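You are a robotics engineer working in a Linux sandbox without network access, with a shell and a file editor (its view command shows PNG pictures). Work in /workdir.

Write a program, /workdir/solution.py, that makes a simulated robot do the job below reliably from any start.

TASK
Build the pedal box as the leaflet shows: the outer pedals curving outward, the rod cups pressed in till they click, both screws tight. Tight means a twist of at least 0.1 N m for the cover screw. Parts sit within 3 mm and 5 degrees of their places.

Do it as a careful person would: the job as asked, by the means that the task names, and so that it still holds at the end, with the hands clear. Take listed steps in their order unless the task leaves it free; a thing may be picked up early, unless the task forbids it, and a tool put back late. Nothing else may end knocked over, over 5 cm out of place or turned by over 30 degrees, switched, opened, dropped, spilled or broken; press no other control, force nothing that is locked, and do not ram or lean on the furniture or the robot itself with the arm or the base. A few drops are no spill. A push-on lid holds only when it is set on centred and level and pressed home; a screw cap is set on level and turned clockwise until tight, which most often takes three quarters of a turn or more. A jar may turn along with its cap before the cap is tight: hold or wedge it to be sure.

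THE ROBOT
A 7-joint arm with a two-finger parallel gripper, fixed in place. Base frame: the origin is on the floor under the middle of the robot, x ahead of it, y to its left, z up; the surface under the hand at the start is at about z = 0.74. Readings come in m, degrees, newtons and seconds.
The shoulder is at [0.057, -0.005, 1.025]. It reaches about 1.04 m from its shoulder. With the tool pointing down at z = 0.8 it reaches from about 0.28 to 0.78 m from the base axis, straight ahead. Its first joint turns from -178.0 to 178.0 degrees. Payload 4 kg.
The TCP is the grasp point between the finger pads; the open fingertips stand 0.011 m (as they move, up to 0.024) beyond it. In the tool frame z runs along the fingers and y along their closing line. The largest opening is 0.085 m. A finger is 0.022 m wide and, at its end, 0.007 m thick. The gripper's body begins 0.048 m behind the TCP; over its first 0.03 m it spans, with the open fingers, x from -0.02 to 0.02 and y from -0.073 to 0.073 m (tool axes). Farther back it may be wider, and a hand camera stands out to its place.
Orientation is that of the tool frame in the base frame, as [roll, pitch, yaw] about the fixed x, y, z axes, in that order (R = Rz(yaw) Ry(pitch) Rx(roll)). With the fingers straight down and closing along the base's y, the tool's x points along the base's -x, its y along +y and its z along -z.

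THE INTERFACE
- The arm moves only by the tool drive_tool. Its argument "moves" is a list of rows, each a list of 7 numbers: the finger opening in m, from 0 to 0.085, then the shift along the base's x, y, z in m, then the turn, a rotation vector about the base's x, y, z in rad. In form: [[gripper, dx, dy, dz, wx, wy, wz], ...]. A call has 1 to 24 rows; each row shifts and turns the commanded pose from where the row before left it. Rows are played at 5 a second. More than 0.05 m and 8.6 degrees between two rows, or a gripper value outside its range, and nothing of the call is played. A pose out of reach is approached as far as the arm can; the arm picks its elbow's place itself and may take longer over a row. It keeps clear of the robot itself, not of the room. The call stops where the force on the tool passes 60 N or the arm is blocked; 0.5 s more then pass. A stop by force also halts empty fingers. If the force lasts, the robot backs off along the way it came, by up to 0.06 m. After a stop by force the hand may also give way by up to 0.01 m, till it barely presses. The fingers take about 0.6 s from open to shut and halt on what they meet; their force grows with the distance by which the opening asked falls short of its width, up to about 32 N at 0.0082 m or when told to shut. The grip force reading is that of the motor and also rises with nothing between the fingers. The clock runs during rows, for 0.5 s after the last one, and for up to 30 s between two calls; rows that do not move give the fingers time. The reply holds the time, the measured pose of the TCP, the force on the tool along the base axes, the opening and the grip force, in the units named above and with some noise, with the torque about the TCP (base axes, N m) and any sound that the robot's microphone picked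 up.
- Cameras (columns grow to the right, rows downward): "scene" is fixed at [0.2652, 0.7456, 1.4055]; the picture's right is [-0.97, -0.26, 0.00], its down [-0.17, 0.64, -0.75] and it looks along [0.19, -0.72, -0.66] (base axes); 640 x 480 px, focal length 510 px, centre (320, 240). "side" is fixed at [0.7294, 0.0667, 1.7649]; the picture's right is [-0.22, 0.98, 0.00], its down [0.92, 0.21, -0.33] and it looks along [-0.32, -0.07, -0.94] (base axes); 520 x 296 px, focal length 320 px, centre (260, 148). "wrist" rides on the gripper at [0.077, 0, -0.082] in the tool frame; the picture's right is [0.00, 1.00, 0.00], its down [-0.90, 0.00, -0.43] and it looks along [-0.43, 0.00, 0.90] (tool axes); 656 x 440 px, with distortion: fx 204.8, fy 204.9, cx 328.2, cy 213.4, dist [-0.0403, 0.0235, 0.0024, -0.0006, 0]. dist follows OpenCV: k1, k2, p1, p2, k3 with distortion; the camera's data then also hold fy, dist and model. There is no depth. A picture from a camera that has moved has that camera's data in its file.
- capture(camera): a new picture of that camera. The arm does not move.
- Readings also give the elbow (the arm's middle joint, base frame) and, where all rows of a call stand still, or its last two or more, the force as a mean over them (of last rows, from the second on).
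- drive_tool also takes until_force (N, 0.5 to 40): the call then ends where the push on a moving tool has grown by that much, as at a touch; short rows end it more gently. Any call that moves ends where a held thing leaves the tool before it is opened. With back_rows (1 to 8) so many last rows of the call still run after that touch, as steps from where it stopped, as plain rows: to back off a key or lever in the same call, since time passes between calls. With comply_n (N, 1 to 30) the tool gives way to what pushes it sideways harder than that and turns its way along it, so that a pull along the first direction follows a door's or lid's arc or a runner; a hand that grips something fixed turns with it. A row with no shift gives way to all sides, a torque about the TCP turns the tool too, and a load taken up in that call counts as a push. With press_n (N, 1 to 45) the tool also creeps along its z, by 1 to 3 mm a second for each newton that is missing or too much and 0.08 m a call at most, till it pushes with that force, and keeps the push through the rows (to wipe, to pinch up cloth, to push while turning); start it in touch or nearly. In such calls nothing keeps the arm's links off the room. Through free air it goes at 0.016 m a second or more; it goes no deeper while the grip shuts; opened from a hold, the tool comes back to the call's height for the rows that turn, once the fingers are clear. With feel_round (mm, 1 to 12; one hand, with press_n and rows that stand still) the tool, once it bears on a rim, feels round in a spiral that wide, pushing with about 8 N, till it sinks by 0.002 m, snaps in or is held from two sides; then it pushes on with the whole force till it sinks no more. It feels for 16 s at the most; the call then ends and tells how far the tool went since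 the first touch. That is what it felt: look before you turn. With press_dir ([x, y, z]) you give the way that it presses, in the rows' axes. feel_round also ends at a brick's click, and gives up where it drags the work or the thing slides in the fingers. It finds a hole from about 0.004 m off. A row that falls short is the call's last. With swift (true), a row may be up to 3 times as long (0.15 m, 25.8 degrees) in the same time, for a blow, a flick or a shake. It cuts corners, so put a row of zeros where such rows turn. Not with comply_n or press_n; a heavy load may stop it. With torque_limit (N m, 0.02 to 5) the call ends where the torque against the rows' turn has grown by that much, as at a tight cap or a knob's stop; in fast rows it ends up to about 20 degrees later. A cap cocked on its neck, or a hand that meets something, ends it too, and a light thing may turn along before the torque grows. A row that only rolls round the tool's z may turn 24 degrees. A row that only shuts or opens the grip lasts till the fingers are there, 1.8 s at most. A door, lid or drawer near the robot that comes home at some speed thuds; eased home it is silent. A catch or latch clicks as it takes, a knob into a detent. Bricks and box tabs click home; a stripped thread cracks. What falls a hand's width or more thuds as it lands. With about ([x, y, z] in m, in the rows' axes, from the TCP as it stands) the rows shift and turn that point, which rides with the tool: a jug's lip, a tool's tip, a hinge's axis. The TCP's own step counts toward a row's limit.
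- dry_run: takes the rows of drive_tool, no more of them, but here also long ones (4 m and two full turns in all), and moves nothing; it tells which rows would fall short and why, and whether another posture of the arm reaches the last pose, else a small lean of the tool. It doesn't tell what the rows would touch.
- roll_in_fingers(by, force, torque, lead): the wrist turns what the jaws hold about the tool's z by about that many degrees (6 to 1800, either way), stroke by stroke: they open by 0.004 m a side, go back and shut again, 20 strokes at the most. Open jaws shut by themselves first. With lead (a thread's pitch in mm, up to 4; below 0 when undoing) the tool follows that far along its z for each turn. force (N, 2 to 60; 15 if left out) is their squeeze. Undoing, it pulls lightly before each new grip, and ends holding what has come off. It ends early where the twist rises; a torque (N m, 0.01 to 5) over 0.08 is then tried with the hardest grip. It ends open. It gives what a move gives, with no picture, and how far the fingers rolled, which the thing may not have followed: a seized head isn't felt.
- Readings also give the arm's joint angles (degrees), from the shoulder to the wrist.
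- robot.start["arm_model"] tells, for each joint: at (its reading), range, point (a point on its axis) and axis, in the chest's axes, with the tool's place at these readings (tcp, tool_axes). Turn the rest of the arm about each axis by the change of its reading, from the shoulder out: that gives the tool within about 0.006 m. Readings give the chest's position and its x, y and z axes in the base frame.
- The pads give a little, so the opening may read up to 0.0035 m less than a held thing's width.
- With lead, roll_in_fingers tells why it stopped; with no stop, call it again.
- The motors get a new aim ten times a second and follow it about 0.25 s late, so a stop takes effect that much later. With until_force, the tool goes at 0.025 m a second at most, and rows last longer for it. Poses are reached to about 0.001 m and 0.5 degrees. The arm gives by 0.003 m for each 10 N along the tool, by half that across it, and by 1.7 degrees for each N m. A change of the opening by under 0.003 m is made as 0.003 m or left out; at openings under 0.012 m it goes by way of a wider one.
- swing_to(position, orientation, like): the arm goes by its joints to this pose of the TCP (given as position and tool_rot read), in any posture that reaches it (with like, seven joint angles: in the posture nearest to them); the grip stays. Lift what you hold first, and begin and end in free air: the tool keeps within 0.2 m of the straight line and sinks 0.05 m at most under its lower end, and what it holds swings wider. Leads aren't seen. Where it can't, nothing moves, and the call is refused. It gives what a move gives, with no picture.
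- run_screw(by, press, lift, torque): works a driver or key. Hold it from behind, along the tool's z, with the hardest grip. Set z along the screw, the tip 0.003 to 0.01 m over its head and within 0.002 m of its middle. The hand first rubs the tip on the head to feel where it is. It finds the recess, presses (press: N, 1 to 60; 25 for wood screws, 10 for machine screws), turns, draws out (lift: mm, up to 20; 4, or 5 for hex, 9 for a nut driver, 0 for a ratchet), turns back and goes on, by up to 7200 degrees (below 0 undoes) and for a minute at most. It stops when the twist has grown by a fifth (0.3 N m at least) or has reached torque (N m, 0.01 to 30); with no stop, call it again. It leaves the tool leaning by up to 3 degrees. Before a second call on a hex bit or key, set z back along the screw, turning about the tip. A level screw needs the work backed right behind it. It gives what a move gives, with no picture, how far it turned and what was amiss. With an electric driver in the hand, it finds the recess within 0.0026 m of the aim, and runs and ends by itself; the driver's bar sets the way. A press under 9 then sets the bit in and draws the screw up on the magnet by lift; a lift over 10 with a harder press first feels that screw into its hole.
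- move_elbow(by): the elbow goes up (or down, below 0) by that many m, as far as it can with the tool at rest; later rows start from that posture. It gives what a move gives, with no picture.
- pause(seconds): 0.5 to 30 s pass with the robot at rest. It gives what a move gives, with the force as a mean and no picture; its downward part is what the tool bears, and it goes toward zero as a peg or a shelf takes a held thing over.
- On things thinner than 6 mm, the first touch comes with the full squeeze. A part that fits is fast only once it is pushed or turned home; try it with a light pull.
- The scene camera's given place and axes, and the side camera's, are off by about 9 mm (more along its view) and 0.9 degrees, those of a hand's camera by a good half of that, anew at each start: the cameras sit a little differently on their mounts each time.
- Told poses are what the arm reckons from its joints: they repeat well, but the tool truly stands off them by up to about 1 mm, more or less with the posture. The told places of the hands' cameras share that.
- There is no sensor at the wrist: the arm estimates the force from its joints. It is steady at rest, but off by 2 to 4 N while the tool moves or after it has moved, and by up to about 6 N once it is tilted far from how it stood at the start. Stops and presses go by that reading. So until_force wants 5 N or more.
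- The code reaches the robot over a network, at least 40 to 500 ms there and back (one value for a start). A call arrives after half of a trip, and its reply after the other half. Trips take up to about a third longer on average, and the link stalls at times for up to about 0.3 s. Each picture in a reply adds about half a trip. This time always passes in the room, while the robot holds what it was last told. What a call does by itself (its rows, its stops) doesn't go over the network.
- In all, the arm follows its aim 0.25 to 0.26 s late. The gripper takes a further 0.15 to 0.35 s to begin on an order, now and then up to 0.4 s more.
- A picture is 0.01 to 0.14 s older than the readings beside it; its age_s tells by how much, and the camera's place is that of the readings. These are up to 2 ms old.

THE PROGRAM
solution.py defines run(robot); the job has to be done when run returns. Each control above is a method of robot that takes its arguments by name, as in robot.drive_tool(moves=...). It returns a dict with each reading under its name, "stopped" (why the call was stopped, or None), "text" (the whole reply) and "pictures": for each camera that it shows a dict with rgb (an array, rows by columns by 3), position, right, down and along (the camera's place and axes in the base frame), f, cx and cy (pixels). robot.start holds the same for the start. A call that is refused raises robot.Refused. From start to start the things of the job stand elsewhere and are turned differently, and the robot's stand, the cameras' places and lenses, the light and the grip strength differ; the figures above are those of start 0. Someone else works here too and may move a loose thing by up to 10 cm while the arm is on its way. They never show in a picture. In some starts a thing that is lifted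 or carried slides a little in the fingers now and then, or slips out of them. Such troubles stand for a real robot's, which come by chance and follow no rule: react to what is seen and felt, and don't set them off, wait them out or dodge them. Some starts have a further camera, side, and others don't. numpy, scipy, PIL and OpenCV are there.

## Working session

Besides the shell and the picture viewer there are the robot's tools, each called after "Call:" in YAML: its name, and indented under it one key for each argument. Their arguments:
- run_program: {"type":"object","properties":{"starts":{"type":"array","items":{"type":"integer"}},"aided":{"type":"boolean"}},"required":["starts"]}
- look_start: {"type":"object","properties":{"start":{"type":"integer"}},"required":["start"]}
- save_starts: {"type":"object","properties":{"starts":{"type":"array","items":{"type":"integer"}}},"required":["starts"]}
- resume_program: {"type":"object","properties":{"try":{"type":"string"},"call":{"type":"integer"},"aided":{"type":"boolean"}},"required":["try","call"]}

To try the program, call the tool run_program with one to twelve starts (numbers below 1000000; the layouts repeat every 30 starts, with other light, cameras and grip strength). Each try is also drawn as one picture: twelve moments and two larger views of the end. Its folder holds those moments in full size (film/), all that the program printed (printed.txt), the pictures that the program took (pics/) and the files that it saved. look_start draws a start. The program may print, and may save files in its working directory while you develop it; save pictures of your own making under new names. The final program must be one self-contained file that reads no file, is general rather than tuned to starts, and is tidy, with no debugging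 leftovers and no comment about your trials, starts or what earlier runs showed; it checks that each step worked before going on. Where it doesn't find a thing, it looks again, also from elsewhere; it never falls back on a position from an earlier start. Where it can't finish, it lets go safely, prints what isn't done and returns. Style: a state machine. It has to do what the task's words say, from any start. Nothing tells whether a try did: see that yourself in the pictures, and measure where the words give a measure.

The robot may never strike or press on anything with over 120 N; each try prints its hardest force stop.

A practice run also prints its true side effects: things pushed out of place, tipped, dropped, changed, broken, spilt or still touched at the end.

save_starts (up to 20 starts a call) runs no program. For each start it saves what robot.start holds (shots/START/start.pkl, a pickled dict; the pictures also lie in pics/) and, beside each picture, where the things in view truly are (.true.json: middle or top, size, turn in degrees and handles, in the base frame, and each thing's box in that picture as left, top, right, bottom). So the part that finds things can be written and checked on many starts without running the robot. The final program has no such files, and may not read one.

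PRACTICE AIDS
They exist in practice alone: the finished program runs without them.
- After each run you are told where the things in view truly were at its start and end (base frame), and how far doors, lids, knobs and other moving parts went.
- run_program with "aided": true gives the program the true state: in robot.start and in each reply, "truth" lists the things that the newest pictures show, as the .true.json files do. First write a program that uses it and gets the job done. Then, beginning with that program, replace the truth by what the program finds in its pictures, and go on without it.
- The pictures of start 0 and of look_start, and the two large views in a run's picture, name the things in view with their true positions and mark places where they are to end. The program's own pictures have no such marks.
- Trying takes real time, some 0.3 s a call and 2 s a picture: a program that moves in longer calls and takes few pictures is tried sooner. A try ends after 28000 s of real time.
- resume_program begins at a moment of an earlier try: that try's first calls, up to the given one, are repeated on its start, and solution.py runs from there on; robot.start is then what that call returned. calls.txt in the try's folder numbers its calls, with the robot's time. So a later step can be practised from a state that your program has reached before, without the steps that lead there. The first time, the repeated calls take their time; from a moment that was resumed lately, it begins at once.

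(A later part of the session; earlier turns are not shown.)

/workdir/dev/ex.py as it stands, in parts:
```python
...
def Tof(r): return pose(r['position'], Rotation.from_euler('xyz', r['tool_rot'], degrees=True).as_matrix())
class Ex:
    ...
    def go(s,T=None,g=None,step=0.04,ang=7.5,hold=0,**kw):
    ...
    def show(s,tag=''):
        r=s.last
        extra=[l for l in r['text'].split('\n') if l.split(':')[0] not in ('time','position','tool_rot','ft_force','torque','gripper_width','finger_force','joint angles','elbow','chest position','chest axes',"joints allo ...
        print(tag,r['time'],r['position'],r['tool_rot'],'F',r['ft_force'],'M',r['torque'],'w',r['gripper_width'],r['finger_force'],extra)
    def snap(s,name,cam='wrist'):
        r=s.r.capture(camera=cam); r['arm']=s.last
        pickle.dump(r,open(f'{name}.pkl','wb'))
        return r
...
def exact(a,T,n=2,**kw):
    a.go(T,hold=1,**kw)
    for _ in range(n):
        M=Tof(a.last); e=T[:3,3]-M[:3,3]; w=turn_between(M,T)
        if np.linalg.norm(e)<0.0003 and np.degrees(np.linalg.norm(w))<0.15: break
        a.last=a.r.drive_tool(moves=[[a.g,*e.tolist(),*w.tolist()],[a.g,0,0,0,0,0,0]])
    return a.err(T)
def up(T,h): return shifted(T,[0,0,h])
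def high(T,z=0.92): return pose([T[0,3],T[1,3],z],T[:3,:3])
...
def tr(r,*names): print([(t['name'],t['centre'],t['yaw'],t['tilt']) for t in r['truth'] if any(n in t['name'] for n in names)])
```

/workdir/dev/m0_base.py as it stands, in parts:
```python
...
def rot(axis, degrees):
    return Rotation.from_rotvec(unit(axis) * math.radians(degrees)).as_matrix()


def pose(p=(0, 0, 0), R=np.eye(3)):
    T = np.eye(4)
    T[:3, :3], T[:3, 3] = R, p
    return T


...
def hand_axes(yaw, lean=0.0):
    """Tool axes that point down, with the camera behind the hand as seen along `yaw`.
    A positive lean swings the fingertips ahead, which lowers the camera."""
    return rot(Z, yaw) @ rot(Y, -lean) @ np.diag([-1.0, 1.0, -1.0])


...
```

View /workdir/tmp/a.png

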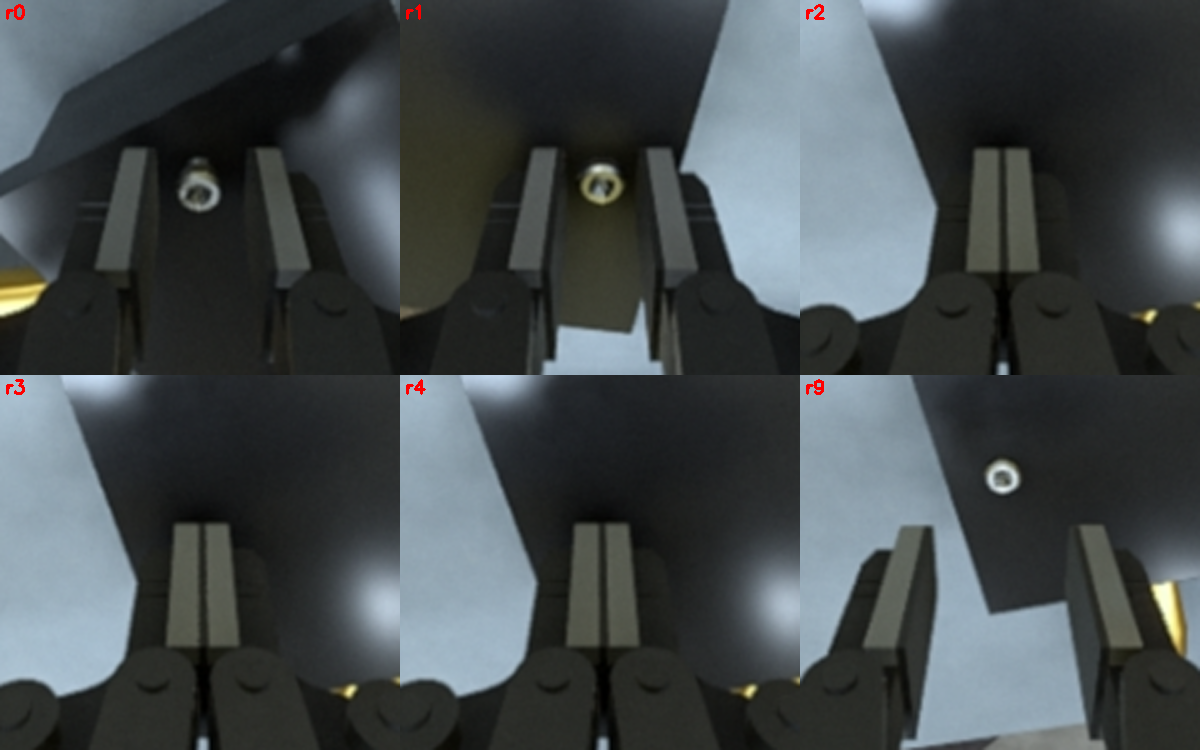

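```bash
cd /workdir; ls; ls dev runs
```

```text
dev
pics
runs
shots
solution.py
start0
tmp
dev:
ba0.py
base.py
e1.py
e2.py
e3.py
e4.py
e5.py
e6.py
e7.py
e8.py
ex.py
lib.py
m0_base.py
m1_cam.py
meas.py
mont.py
t.py

runs:
003_start0
004_start21
005_start21
006_start0
007_start21
008_start21
009_start21
010_start21
```

```bash
cd /workdir; cat dev/m0_base.py dev/m1_cam.py
```

```text
import math

import cv2
import numpy as np
from scipy import ndimage, optimize
from scipy.spatial.transform import Rotation

TABLE = 0.74
X, Y, Z = np.eye(3)


# ---------------------------------------------------------------- geometry

def unit(v):
    v = np.asarray(v, float)
    return v / np.linalg.norm(v, axis=-1, keepdims=True)


def rot(axis, degrees):
    return Rotation.from_rotvec(unit(axis) * math.radians(degrees)).as_matrix()


def pose(p=(0, 0, 0), R=np.eye(3)):
    T = np.eye(4)
    T[:3, :3], T[:3, 3] = R, p
    return T


def flat_pose(x, y, yaw, z=TABLE):
    return pose((x, y, z), rot(Z, yaw))


def inv(T):
    return pose(-T[:3, :3].T @ T[:3, 3], T[:3, :3].T)


def apply(T, points):
    return np.asarray(points, float) @ T[:3, :3].T + T[:3, 3]


def shifted(T, by):
    return pose(T[:3, 3] + by, T[:3, :3])


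def twist_pose(v):
    """Pose from a shift (first three numbers) and a rotation vector."""
    return pose(v[:3], Rotation.from_rotvec(v[3:]).as_matrix())


def turn_between(A, B):
    """Rotation vector, in base axes, that turns the axes of A into those of B."""
    return Rotation.from_matrix(B[:3, :3] @ A[:3, :3].T).as_rotvec()


def heading(v):
    return math.degrees(math.atan2(v[1], v[0]))


def level(degrees):
    return np.array([math.cos(math.radians(degrees)), math.sin(math.radians(degrees)), 0.0])


def hand_axes(yaw, lean=0.0):
    """Tool axes that point down, with the camera behind the hand as seen along `yaw`.
    A positive lean swings the fingertips ahead, which lowers the camera."""
    return rot(Z, yaw) @ rot(Y, -lean) @ np.diag([-1.0, 1.0, -1.0])


# ---------------------------------------------------------------- arm kinematics

class Kinematics:
    """The arm as shoulder, elbow and wrist; good enough to choose among postures."""

    def __init__(self, start):
        model = start["arm_model"]
        points = np.array(model["point"] + [model["tcp"]]) + start["chest position"]
        self.limits = np.array(model["range"], float)
        self.shoulder = np.array([points[0, 0], points[0, 1], points[1, 2]])
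        self.upper = np.linalg.norm(points[3] - points[1])
        self.fore = np.linalg.norm(points[5] - points[3])
        self.hand = np.linalg.norm(points[7] - points[5])

    @staticmethod
    def _turns(axis, angles):
        c, s = np.cos(angles), np.sin(angles)
        i, j = (0, 1) if axis == "z" else (2, 0)
        R = np.tile(np.eye(3), (len(angles), 1, 1))
        R[:, i, i], R[:, i, j], R[:, j, i], R[:, j, j] = c, -s, s, c
        return R

    def forward(self, q):
        """Elbows, wrists, TCPs and tool axes for rows of joint angles."""
        q = np.radians(np.atleast_2d(q))
        R = self._turns("z", q[:, 0]) @ self._turns("y", q[:, 1])
        elbow = self.shoulder + self.upper * R[:, :, 2]
        R = R @ self._turns("z", -q[:, 2]) @ self._turns("y", q[:, 3])
        wrist = elbow + self.fore * R[:, :, 2]
        R = R @ self._turns("z", -q[:, 4]) @ self._turns("y", q[:, 5]) @ self._turns("z", -q[:, 6])
        return elbow, wrist, wrist + self.hand * R[:, :, 2], R * [-1, -1, 1]

    def postures(self, T, swivel=np.radians(np.arange(-70, 71, 10))):
        """Joint angles that reach T, one row for each swivel of the elbow away from straight up."""
        wrist = T[:3, 3] - self.hand * T[:3, 2]
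        span = np.linalg.norm(wrist - self.shoulder)
        a, b = self.upper, self.fore
        if not abs(a - b) < span < a + b:
            return None
        along = (wrist - self.shoulder) / span
        up = unit(Z - along * along[2])
        side = np.cross(along, up)
        cos = (a * a + span * span - b * b) / (2 * a * span)
        u = cos * along + math.sqrt(1 - cos * cos) * (np.outer(np.cos(swivel), up) + np.outer(np.sin(swivel), side))
        q = np.zeros((len(swivel), 7))
        q[:, 0], q[:, 1] = np.arctan2(u[:, 1], u[:, 0]), np.arccos(u[:, 2])
        R = self._turns("z", q[:, 0]) @ self._turns("y", q[:, 1])
        f = np.einsum("nji,nj->ni", R, (along * span - a * u) / b)
        q[:, 2], q[:, 3] = -np.arctan2(f[:, 1], f[:, 0]), np.arccos(f[:, 2].clip(-1, 1))
        R = R @ self._turns("z", -q[:, 2]) @ self._turns("y", q[:, 3])
        M = R.transpose(0, 2, 1) @ (T[:3, :3] * [-1, -1, 1])
        q[:, 4] = -np.arctan2(M[:, 1, 2], M[:, 0, 2])
        q[:, 5] = np.arccos(M[:, 2, 2].clip(-1, 1))
        q[:, 6] = -np.arctan2(M[:, 2, 1], -M[:, 2, 0])
        return np.degrees(q)

    def best(self, *poses):
        """The least strained posture that serves all the poses: (cost, angles at the first), or None."""
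        rows = [self.postures(T) for T in poses]
        if any(q is None for q in rows):
            return None
        q = np.array(rows)
        room = np.minimum(q - self.limits[:, 0], self.limits[:, 1] - q)
        room[:, :, 3] = np.minimum(room[:, :, 3], q[:, :, 3] - 12)
        room = np.minimum(room.min(axis=2), q[:, :, 5] - 5).min(axis=0)
        room[np.abs(q - q[0]).max(axis=(0, 2)) > 100] = -1
        swivel = np.linspace(-1, 1, q.shape[1])
        cost = np.where(room > 4, 1.5 * swivel ** 2 + 2 * (np.maximum(0, 25 - room) / 20) ** 2, np.inf)
        k = int(np.argmin(cost))
        return (float(cost[k]), q[0, k]) if np.isfinite(cost[k]) else None


# ---------------------------------------------------------------- pictures

class View:
    """A picture of the hand's camera, with where the camera and the tool stood."""

    _bearings = {}

    def __init__(self, reply, mount):
        data = reply["pictures"]["wrist"]
        self.rgb = np.asarray(data["rgb"], np.uint8)
        self.height, self.width = self.rgb.shape[:2]
        self.focal = np.array([data["f"], data.get("fy", data["f"])], float)
        self.centre = np.array([data["cx"], data["cy"]], float) - 0.5
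        self.dist = np.array(data.get("dist", np.zeros(5)), float)
        axes = Rotation.from_matrix(np.array([data["right"], data["down"], data["along"]]).T).as_matrix()
        self.told = pose(data["position"], axes)
        self.mount = mount

    @property
    def T(self):
        return self.told @ self.mount.correction

    @property
    def eye(self):
        return self.T[:3, 3]

    @property
    def tool(self):
        return self.told @ inv(self.mount.told)

    def pixels_of(self, local):
        depth = np.maximum(local[..., 2], 1e-4)
        x, y = local[..., 0] / depth, local[..., 1] / depth
        r2 = x * x + y * y
        k1, k2, p1, p2, k3 = self.dist
        s = np.minimum(r2, 4.0)
        radial = 1 + s * (k1 + s * (k2 + s * k3))
        u = x * radial + 2 * p1 * x * y + p2 * (s + 2 * np.minimum(x * x, 4.0))
        v = y * radial + p1 * (s + 2 * np.minimum(y * y, 4.0)) + 2 * p2 * x * y
        return np.stack([u, v], axis=-1) * self.focal + self.centre

    def project(self, points):
        return self.pixels_of(apply(inv(self.T), points))

    def bearings(self, pixels):
        K = np.array([[self.focal[0], 0, self.centre[0]], [0, self.focal[1], self.centre[1]], [0, 0, 1]])
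        flat = cv2.undistortPointsIter(np.asarray(pixels, float).reshape(-1, 1, 2), K, self.dist, None, None,
                                       (cv2.TERM_CRITERIA_COUNT, 20, 0)).reshape(-1, 2)
        return np.c_[flat, np.ones(len(flat))]

    def on_plane(self, pixels, z):
        rays = self.bearings(pixels) @ self.T[:3, :3].T
        return self.eye + rays * ((z - self.eye[2]) / np.minimum(rays[:, 2], -1e-3))[:, None]

    def sample(self, image, pixels, fill=0):
        shape = pixels.shape[:-1]
        flat = np.clip(pixels, -9, 9999).reshape(-1, 2).astype(np.float32)
        padded = np.resize(flat, (-(-len(flat) // 1024), 1024, 2))
        out = cv2.remap(image, padded, None, cv2.INTER_LINEAR, borderValue=(fill,) * 4)
        return out.reshape((-1,) + image.shape[2:])[:len(flat)].reshape(shape + image.shape[2:])


class Mount:
    """Where the camera is told to sit on the hand, and by how much it is found to sit otherwise."""

    def __init__(self):
        self.told = None
        self.correction = np.eye(4)
```

```bash
cd /workdir; cat dev/ex.py dev/lib.py dev/e8.py dev/ba0.py
```

```text
import pickle, time
MOUNT = pose((0.077,0,-0.082), np.array([[0,1,0],[-0.9021,0,-0.4315],[-0.4315,0,0.9021]]).T)
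def Tof(r): return pose(r['position'], Rotation.from_euler('xyz', r['tool_rot'], degrees=True).as_matrix())
class Ex:
    def __init__(s, robot):
        s.r=robot; s.last=robot.start; s.T=Tof(s.last); s.g=0.085
        s.k=Kinematics(robot.start if 'arm_model' in robot.start else pickle.load(open('/workdir/shots/0/start.pkl','rb')))
    def go(s,T=None,g=None,step=0.04,ang=7.5,hold=0,**kw):
        T=s.T if T is None else T
        if g is not None: s.g=g
        rv=turn_between(s.T,T); d=T[:3,3]-s.T[:3,3]
        n=max(1,int(np.ceil(max(np.linalg.norm(d)/step,np.degrees(np.linalg.norm(rv))/ang))))
        rows=[[s.g,*(d/n),*(rv/n)]]*n+[[s.g,0,0,0,0,0,0]]*hold
        for i in range(0,len(rows),24):
            s.last=s.r.drive_tool(moves=[list(map(float,x)) for x in rows[i:i+24]],**kw)
            if s.last['stopped']: print('STOP',s.last['stopped']); break
        s.T=T
        if s.last['stopped'] or np.linalg.norm(Tof(s.last)[:3,3]-T[:3,3])>0.006 or 'press_n' in kw: s.T=Tof(s.last)
        return s.last
    def swing(s,T):
        b=s.k.best(T)
        if b is None: print('no ik'); return None
        try: s.last=s.r.swing_to(position=T[:3,3].tolist(),orientation=Rotation.from_matrix(T[:3,:3]).as_euler('xyz',degrees=True).tolist(),like=b[1].tolist())
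        except s.r.Refused as e: print('refused',e); return None
        s.T=T
        s.want=b[1]
        return s.last
    def err(s,T=None):
        T=s.T if T is None else T
        M=Tof(s.last); return np.round((M[:3,3]-T[:3,3])*1000,1),np.round(np.degrees(turn_between(T,M)),2)
    def show(s,tag=''):
        r=s.last
        extra=[l for l in r['text'].split('\n') if l.split(':')[0] not in ('time','position','tool_rot','ft_force','torque','gripper_width','finger_force','joint angles','elbow','chest position','chest axes',"joints allow a turn about the tool's z of")]
        print(tag,r['time'],r['position'],r['tool_rot'],'F',r['ft_force'],'M',r['torque'],'w',r['gripper_width'],r['finger_force'],extra)
    def snap(s,name,cam='wrist'):
        r=s.r.capture(camera=cam); r['arm']=s.last
        pickle.dump(r,open(f'{name}.pkl','wb'))
        return r
def cam_view(p,yaw,pitch=0):
    "tool pose with the camera at p, looking down, pitched ahead by pitch"
    R=hand_axes(yaw,pitch-25.56); return pose(np.array(p)-R@MOUNT[:3,3],R)
BOX=flat_pose(0.535,0.13,-90)@pose((0,-0.02,0))
def exact(a,T,n=2,**kw):
    a.go(T,hold=1,**kw)
    for _ in range(n):
        M=Tof(a.last); e=T[:3,3]-M[:3,3]; w=turn_between(M,T)
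        if np.linalg.norm(e)<0.0003 and np.degrees(np.linalg.norm(w))<0.15: break
        a.last=a.r.drive_tool(moves=[[a.g,*e.tolist(),*w.tolist()],[a.g,0,0,0,0,0,0]])
    return a.err(T)
def up(T,h): return shifted(T,[0,0,h])
def high(T,z=0.92): return pose([T[0,3],T[1,3],z],T[:3,:3])
def tipz(w): return 0.011+math.sqrt(.0575**2-(w/2-.0057)**2)-.044
def lying(shoulder,head,dip=0):
    s=level(head)*math.cos(math.radians(dip))-Z*math.sin(math.radians(dip)); y=np.cross(Z,level(head))
    return pose(shoulder,np.array([np.cross(y,-s),y,-s]).T)
def tilted(C,head,theta,x0,w,clear=0.001):
    R=hand_axes(head+180,-theta); c=C[:3,3]+x0*level(head); c[2]=TABLE+clear
    return pose(c-R@[-0.011,0,tipz(w)],R)
def relocate(a,p,head,q,head2,w,flip=0,z=0.7665,along=0):
    G=pose([*(np.array(p)+along*level(head)[:2]),z],hand_axes(head+flip)); P=pose([*(np.array(q)+along*level(head2)[:2]),z+0.0003],hand_axes(head2+flip))
    a.swing(high(G,.88)); a.go(up(G,.03),g=w+0.012); exact(a,G); a.go(g=0.0,hold=1); a.show('grip')
    a.go(high(G,.88)); a.swing(high(P,.88)); a.go(up(P,.01)); exact(a,P); a.go(g=w+0.012,hold=1); a.go(high(P,.88))
def tr(r,*names): print([(t['name'],t['centre'],t['yaw'],t['tilt']) for t in r['truth'] if any(n in t['name'] for n in names)])
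import sys,pickle,glob,os,time
D=os.path.dirname(os.path.abspath(__file__))
for f in sorted(glob.glob(D+'/m[0-9]*_*.py')): exec(compile(open(f).read(),f,'exec'))
exec(open(D+'/ex.py').read())
np.set_printoptions(precision=4,suppress=True,linewidth=160)
def load(f): return pickle.load(open(f,'rb'))
def run(robot):
    a=Ex(robot); a.g=0.02
    G=pose([0.5137,0.2448,0.8168+0.0243],hand_axes(-120))
    a.swing(high(G,.90)); a.go(up(G,.02),g=0.02); print(exact(a,G)); a.show('at'); a.snap('r0')
    for i in range(4):
        t=time.time()
        a.last=robot.roll_in_fingers(by=1080,force=15,torque=0.15,lead=0.8); a.show('roll'); print(time.time()-t, [k for k in a.last if k not in ('text',)][9:],a.last['stopped']); tr(a.snap(f'r{i+1}'),'screw','cover')
    a.T=Tof(a.last); a.go(high(a.T,.88),g=0.03); tr(a.snap('r9'),'screw','box')
from lib import *
R=sys.argv[1]
names=[f'cal{i}' for i in range(6)]+[f'ov{i}' for i in (0,1,3,4,5,6)]+[f'box{i}' for i in range(11)]+[f'ped{i}' for i in (0,2,3,4,5)]+[f'oth{i}' for i in range(7)]
m=Mount(); rs=[load(f'{R}/{n}.pkl') for n in names]; V=[View(r,m) for r in rs]
M=np.array([inv(Tof(r['arm']))@v.told for r,v in zip(rs,V)])
print(M.mean(0),M.std(0)); print(rs[0].keys()); print([ (n,[t['centre'] for t in load(f'{R}/{n}.pkl')['truth'] if t['name']=='pedal box']) for n in ('oth6','oth7')])
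# ortho
res=0.001; x0,y0=0.28,-0.35; nx,ny=520,900
G=np.stack(np.meshgrid(x0+res*np.arange(nx),y0+res*np.arange(ny),[0.755],indexing='ij'),-1)[:,:,0]
grip=np.median([cv2.cvtColor(v.rgb,cv2.COLOR_RGB2GRAY) for v in V],0)
gm=(np.percentile([cv2.cvtColor(v.rgb,cv2.COLOR_RGB2GRAY) for v in V],80,axis=0)<60); gm[:230]=0; gm=cv2.dilate(gm.astype(np.uint8),np.ones((13,13)))
sift=cv2.SIFT_create(contrastThreshold=0.015); F=[]
for v in V:
    px=v.project(G); im=v.sample(cv2.cvtColor(v.rgb,cv2.COLOR_RGB2GRAY),px); ok=v.sample(1-gm,px)
    ok=cv2.erode(ok,np.ones((9,9)))
    k,d=sift.detectAndCompute(im,ok); p=np.array([q.pt for q in k])-0.25
    W=np.c_[x0+res*p[:,1],y0+res*p[:,0],np.full(len(p),0.755)]
    F.append((v.project(W),d,W))
I,J,A,B=[],[],[],[]
bf=cv2.BFMatcher()
for i in range(len(V)):
  for j in range(i):
    mm=[a for a,b in bf.knnMatch(F[i][1],F[j][1],k=2) if a.distance<0.7*b.distance and np.linalg.norm(F[i][2][a.queryIdx]-F[j][2][a.trainIdx])<0.04]
    for a in mm: I.append(i);J.append(j);A.append(F[i][0][a.queryIdx]);B.append(F[j][0][a.trainIdx])
I,J,A,B=map(np.array,(I,J,A,B)); print(len(I))
told=np.array([v.told for v in V])
def resid(x,free=False,pp=False):
    d=x[6:8] if pp else 0
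    a=unit(V[0].bearings(A+d)); b=unit(V[0].bearings(B+d))
    T=told@twist_pose(x[:6])
    ra=np.einsum('nij,nj->ni',T[I,:3,:3],a); rb=np.einsum('nij,nj->ni',T[J,:3,:3],b)
    o=T[J,:3,3]-T[I,:3,3]; n=np.cross(ra,rb); 
    # angular epipolar error
    e=(n*o).sum(1)/np.sqrt((np.cross(o,ra)**2).sum(1)+(np.cross(o,rb)**2).sum(1)+1e-9)
    return e*205
for pp in (False,True):
    x=np.zeros(8 if pp else 6)
    for fs in (3,1,0.4):
        s=optimize.least_squares(resid,x,loss='cauchy',f_scale=fs,kwargs=dict(pp=pp),x_scale=[.001]*6+[.2]*(2*pp)); x=s.x
    e=resid(x,pp=pp); print(x[:3]*1000,np.degrees(x[3:6]),x[6:],np.median(abs(e)),np.median(abs(resid(x*0))))
    if not pp: pickle.dump((x,M.mean(0)),open(f'{R}/he.pkl','wb'))
```

```bash
cd /workdir; cat runs/010_start21/printed.txt | cut -c1-700; tail -15 runs/010_start21/calls.txt | cut -c1-200; cat dev/e7.py; tail -5 runs/009_start21/calls.txt | cut -c1-200
```

```text
(array([0.6, 0.1, 0. ]), array([ 0.2 ,  0.35, -0.  ]))
at 422.0 [0.5143, 0.2449, 0.8411] [-179.6, 0.0, 60.0] F [-0.8, -0.1, 0.4] M [0.0, 0.13, 0.0] w 0.0199 0.1 ['stops so far: 1, the hardest at 60 N']
roll 484.9 [0.5138, 0.2446, 0.8392] [179.9, 0.7, -170.1] F [-0.3, -1.1, 0.1] M [0.01, 0.01, 0.01] w 0.0161 0.1 ['mean force: [-0.26, -1.17, 0.1]', 'stops so far: 1, the hardest at 60 N', 'fingers rolled: 950.0', 'strokes: 6']
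24.590490102767944 ['joint angles', 'elbow', 'chest position', 'chest axes', 'stops so far', 'fingers rolled', 'strokes', 'truth', 'pictures'] None
[('pedal box cover', [0.514, 0.129, 0.824], -90.0, 0), ('cover screw', [0.513, 0.245, 0.805], -55.0, 0), ('cover screw', [0.638, -0.13, 0.744], -17.0, 82), ('cross screwdriver', [0.655, 0.412, 0.755], 90.0, 0)]
roll 548.3 [0.5135, 0.2442, 0.8403] [-179.3, -0.5, -13.4] F [0.6, -0.1, 1.1] M [-0.04, 0.06, 0.06] w 0.0 30.6 ['mean force: [0.95, -0.24, 2.56]', 'stops so far: 1, the hardest at 60 N', 'fingers rolled: 553.0', 'strokes: 5', 'stopped: the grip shut on nothing']
24.760843992233276 ['joint angles', 'elbow', 'chest position', 'chest axes', 'stops so far', 'fingers rolled', 'strokes', 'truth', 'pictures'] the grip shut on nothing
[('pedal box cover', [0.514, 0.129, 0.824], -90.0, 0), ('cover screw', [0.514, 0.245, 0.804], 125.0, 0), ('cover screw', [0.638, -0.13, 0.744], -17.0, 82), ('cross screwdriver', [0.655, 0.412, 0.755], 90.0, 0)]
roll 550.6 [0.5135, 0.2442, 0.8403] [-179.3, -0.5, -13.4] F [0.3, -0.2, 0.7] M [-0.04, 0.06, 0.06] w 0.0 30.2 ['mean force: [0.29, -0.22, 0.75]', 'stops so far: 1, the hardest at 60 N', 'fingers rolled: 0.0', 'strokes: 0', 'stopped: the jaws are shut, and hold nothing']
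1.5544373989105225 ['joint angles', 'elbow', 'chest position', 'chest axes', 'stops so far', 'fingers rolled', 'strokes', 'truth', 'pictures'] the jaws are shut, and hold nothing
[('pedal box cover', [0.514, 0.129, 0.824], -90.0, 0), ('cover screw', [0.514, 0.245, 0.804], 125.0, 0), ('cover screw', [0.638, -0.13, 0.744], -17.0, 82), ('cross screwdriver', [0.655, 0.412, 0.755], 90.0, 0)]
roll 553.0 [0.5135, 0.2442, 0.8403] [-179.3, -0.5, -13.4] F [0.3, -0.2, 0.7] M [-0.03, 0.06, 0.06] w 0.0 30.2 ['mean force: [0.35, -0.18, 0.72]', 'stops so far: 1, the hardest at 60 N', 'fingers rolled: 0.0', 'strokes: 0', 'stopped: the jaws are shut, and hold nothing']
1.564650535583496 ['joint angles', 'elbow', 'chest position', 'chest axes', 'stops so far', 'fingers rolled', 'strokes', 'truth', 'pictures'] the jaws are shut, and hold nothing
[('pedal box cover', [0.514, 0.129, 0.824], -90.0, 0), ('cover screw', [0.514, 0.245, 0.804], 125.0, 0), ('cover screw', [0.638, -0.13, 0.744], -17.0, 82), ('cross screwdriver', [0.655, 0.412, 0.755], 90.0, 0)]
[('pedal box', [0.534, 0.129, 0.772], -90.0, 0), ('pedal box cover', [0.514, 0.129, 0.824], -90.0, 0), ('cover screw', [0.514, 0.245, 0.804], 125.0, 0), ('cover screw', [0.638, -0.13, 0.744], -17.0, 82), ('cross screwdriver', [0.655, 0.412, 0.755], 90.0, 0)]
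241 418.9 s drive_tool
242 420.0 s drive_tool
243 421.0 s drive_tool
244 422.0 s drive_tool
245 422.1 s capture
246 484.9 s roll_in_fingers
247 485.0 s capture
248 548.3 s roll_in_fingers
249 548.4 s capture
250 550.6 s roll_in_fingers
251 550.8 s capture
252 553.0 s roll_in_fingers
253 553.1 s capture
254 554.5 s drive_tool
255 554.6 s capture
def run(robot):
    a=Ex(robot); a.g=0.03
    B=flat_pose(0.534,0.1287,-90)@pose((0,-0.02,0))
    Cv=flat_pose(0.446,-0.143,-142); H=pose((0,0,0.056),hand_axes(0))
    G=Cv@H
    a.swing(high(G,.90)); a.go(up(G,.04),g=0.05); print(exact(a,G)); a.go(g=0.0,hold=1); a.show('grip')
    a.go(high(G,.91),step=0.02,hold=3); a.show('lift'); a.snap('v0')
    P=B@pose((0,0,0.055))@H
    a.swing(high(P,.91)); print(exact(a,up(P,.014))); a.show('over'); a.snap('v1')
    a.go(up(P,-.006),step=0.002,until_force=8); a.show('touch'); tr(a.snap('v2'),'box')
    a.go(hold=8,press_n=20); a.show('press'); tr(a.snap('v3'),'box')
    a.go(g=0.045,hold=1); a.go(high(P,.9)); tr(a.snap('v4'),'box')
    relocate(a,(0.70,-0.2),180,(0.58,0.40),0,0.0105,z=0.7655,along=-0.009)
    tr(a.snap('v5'),'screw')
    C=lying([0.58-0.0077,0.40,0.7452],0,8)
    G=tilted(C,0,55,-0.004,0.0105,0.0007)
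    a.swing(high(G,.88)); a.go(up(G,.03),g=0.022); print(exact(a,G)); a.show('at'); a.snap('s0'); a.go(g=0.0,hold=1); a.show('grip'); a.snap('s1')
    a.go(high(G,.90)); tr(a.snap('s2'),'screw')
    H=inv(C)@G
    for yaw in (0,180):
        P=pose(apply(B,[-0.116,0,0.070]),rot(Z,yaw))@H
        if P[0,2]>0: break
    a.go(high(P,.90),ang=5); print(exact(a,up(P,.024))); a.show('over'); tr(a.snap('s3'),'screw')
    a.go(up(P,.004),step=0.002,until_force=5,hold=0); a.show('touch'); tr(a.snap('s4'),'screw')
    a.go(g=0.02,hold=1); a.go(high(P,.88)); tr(a.snap('s5'),'screw','box')
236 407.7 s drive_tool
237 407.8 s capture
238 409.3 s drive_tool
239 410.4 s drive_tool
240 410.5 s capture
```

```bash
cd /workdir; cat > dev/e9.py <<'EOF'
def run(robot):
    a=Ex(robot); a.g=0.02
    a.last=robot.drive_tool(moves=[[0.02,0,0,0.01,0,0,0],[0.02,0,0,0,0,0,0]]); a.T=Tof(a.last)
    G=pose([0.5137,0.2448,0.8110+0.0243],hand_axes(-120))
    a.go(up(G,.01),g=0.02); print(exact(a,G)); a.show('at'); a.snap('r0')
    for i in range(3):
        t=time.time()
        a.last=robot.roll_in_fingers(by=1080,force=15,torque=0.15,lead=0.8); a.show('roll'); print(time.time()-t,a.last['stopped']); tr(a.snap(f'r{i+1}'),'screw','cover')
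        if a.last['stopped']: break
    a.T=Tof(a.last); a.go(high(a.T,.88),g=0.03); tr(a.snap('r9'),'screw','box')
EOF
cat dev/m0_base.py dev/ex.py dev/e9.py > solution.py; grep -n "" runs/010_start21/calls.txt | head -3
```

```text
1:1 3.8 s swing_to
2:2 5.5 s drive_tool
3:3 6.8 s drive_tool
```

Call:
resume_program:
  try: "010_start21"
  call: 248
  aided: true

```text
start 21: the program ran to its end; ended at 598 s after 10 calls; force stops 0; side effects: none; picture: runs/011_start21/film.png
truly, at the start (base frame, m): pedal box middle [0.535, 0.13, 0.772], turned -90.0 degrees; felt buffer middle [0.638, -0.075, 0.749], turned -178.0 degrees; soft pedal middle [0.481, 0.442, 0.748], turned -85.0 degrees; felt buffer middle [0.621, -0.181, 0.749], turned 66.0 degrees; sostenuto pedal middle [0.491, 0.302, 0.747], turned -90.0 degrees; felt buffer middle [0.746, -0.15, 0.749], turned 96.0 degrees; sustain pedal middle [0.469, 0.361, 0.748], turned -90.0 degrees; pedal box cover middle [0.446, -0.143, 0.768], turned -142.0 degrees; rod cup middle [0.415, 0.03, 0.749], turned -179.0 degrees; rod cup middle [0.375, 0.209, 0.749], turned -62.0 degrees; rod cup middle [0.432, 0.07, 0.749], turned -27.0 degrees; cover screw middle [0.405, 0.121, 0.744], turned -157.0 degrees; cover screw middle [0.638, -0.13, 0.744], turned -17.0 degrees; parts block middle [0.658, 0.13, 0.751], turned -90.0 degrees; leaflet middle [0.825, 0.127, 0.873], turned -82.0 degrees; red plug middle [0.47, -0.323, 0.747], turned 0.0 degrees
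truly, at the end (base frame, m): pedal box middle [0.534, 0.129, 0.772], turned -90.0 degrees; soft pedal middle [0.483, 0.204, 0.775], turned -89.0 degrees; sostenuto pedal middle [0.483, 0.127, 0.775], turned -89.0 degrees; sustain pedal middle [0.483, 0.053, 0.775], turned -90.0 degrees; pedal box cover middle [0.514, 0.129, 0.824], turned -90.0 degrees; rod cup middle [0.59, 0.128, 0.786], turned 171.0 degrees; rod cup middle [0.624, -0.187, 0.749], turned 180.0 degrees; rod cup middle [0.681, -0.043, 0.749], turned 90.0 degrees; cover screw middle [0.513, 0.245, 0.803], turned -30.0 degrees; cover screw middle [0.638, -0.13, 0.744], turned -17.0 degrees; parts block middle [0.658, 0.13, 0.751], turned -90.0 degrees; cross screwdriver middle [0.655, 0.412, 0.755], turned 90.0 degrees; leaflet middle [0.825, 0.127, 0.873], turned -82.0 degrees; hammer head middle [0.564, 0.589, 0.778], turned 180.0 degrees; hammer head middle [0.476, 0.589, 0.778], turned -180.0 degrees; hammer head middle [0.52, 0.589, 0.778], turned -180.0 degrees
(array([-0.4, -0.4,  0.6]), array([ 0. ,  0. , -0.1]))
at 558.6 [0.5133, 0.2444, 0.8359] [-180.0, 0.0, 59.9] F [-2.6, -2.7, 7.7] M [-0.09, 0.0, 0.05] w 0.0199 0.1 ['stops so far: 1, the hardest at 60 N']
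roll 596.1 [0.5135, 0.2442, 0.8364] [-179.8, 0.3, -11.6] F [1.3, 0.0, 0.0] M [-0.1, 0.2, -0.02] w 0.0171 0.1 ['mean force: [1.22, -0.19, -0.03]', 'stops so far: 1, the hardest at 60 N', 'fingers rolled: 244.0', 'strokes: 5', 'stopped: the twist at the wrist rose to the torque asked for']
19.125925064086914 the twist at the wrist rose to the torque asked for
[('pedal box cover', [0.514, 0.129, 0.824], -90.0, 0), ('cover screw', [0.513, 0.245, 0.803], -30.0, 0), ('cover screw', [0.638, -0.13, 0.744], -17.0, 82), ('cross screwdriver', [0.655, 0.412, 0.755], 90.0, 0)]
[('pedal box', [0.534, 0.129, 0.772], -90.0, 0), ('pedal box cover', [0.514, 0.129, 0.824], -90.0, 0), ('cover screw', [0.513, 0.245, 0.803], -30.0, 0), ('cover screw', [0.638, -0.13, 0.744], -17.0, 82), ('cross screwdriver', [0.655, 0.412, 0.755], 90.0, 0)]
```

```bash
cd /workdir; cat > dev/e10.py <<'EOF'
def run(robot):
    a=Ex(robot); a.g=0.02
    G=pose([0.5135,0.2444,0.8368],hand_axes(-120))
    a.go(up(G,.01),g=0.02); print(exact(a,G)); a.show('at')
    a.go(g=0.0,hold=2); a.show('grip')
    for i in range(8):
        a.go(a.T@pose(R=rot(Z,6)),hold=2); r=a.snap('x'); print(a.last['tool_rot'],a.last['torque'],a.last['ft_force'],a.last['gripper_width'],[(t['centre'],t['yaw']) for t in r['truth'] if t['name']=='cover screw'][0], 'heard' in a.last['text'])
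    a.go(g=0.02,hold=2); a.show('open')
    for tq in (0.2,0.3,0.6):
        a.last=robot.roll_in_fingers(by=360,force=30,torque=tq,lead=0.8); a.show('roll'); tr(a.snap(f'r'),'screw','cover')
    a.T=Tof(a.last); a.go(high(a.T,.88),g=0.03); tr(a.snap('r9'),'screw','box')
EOF
cat dev/m0_base.py dev/ex.py dev/e10.py > solution.py; tail -4 runs/011_start21/calls.txt
```

```text
255 596.1 s roll_in_fingers
256 596.3 s capture
257 597.4 s drive_tool
258 597.5 s capture
```

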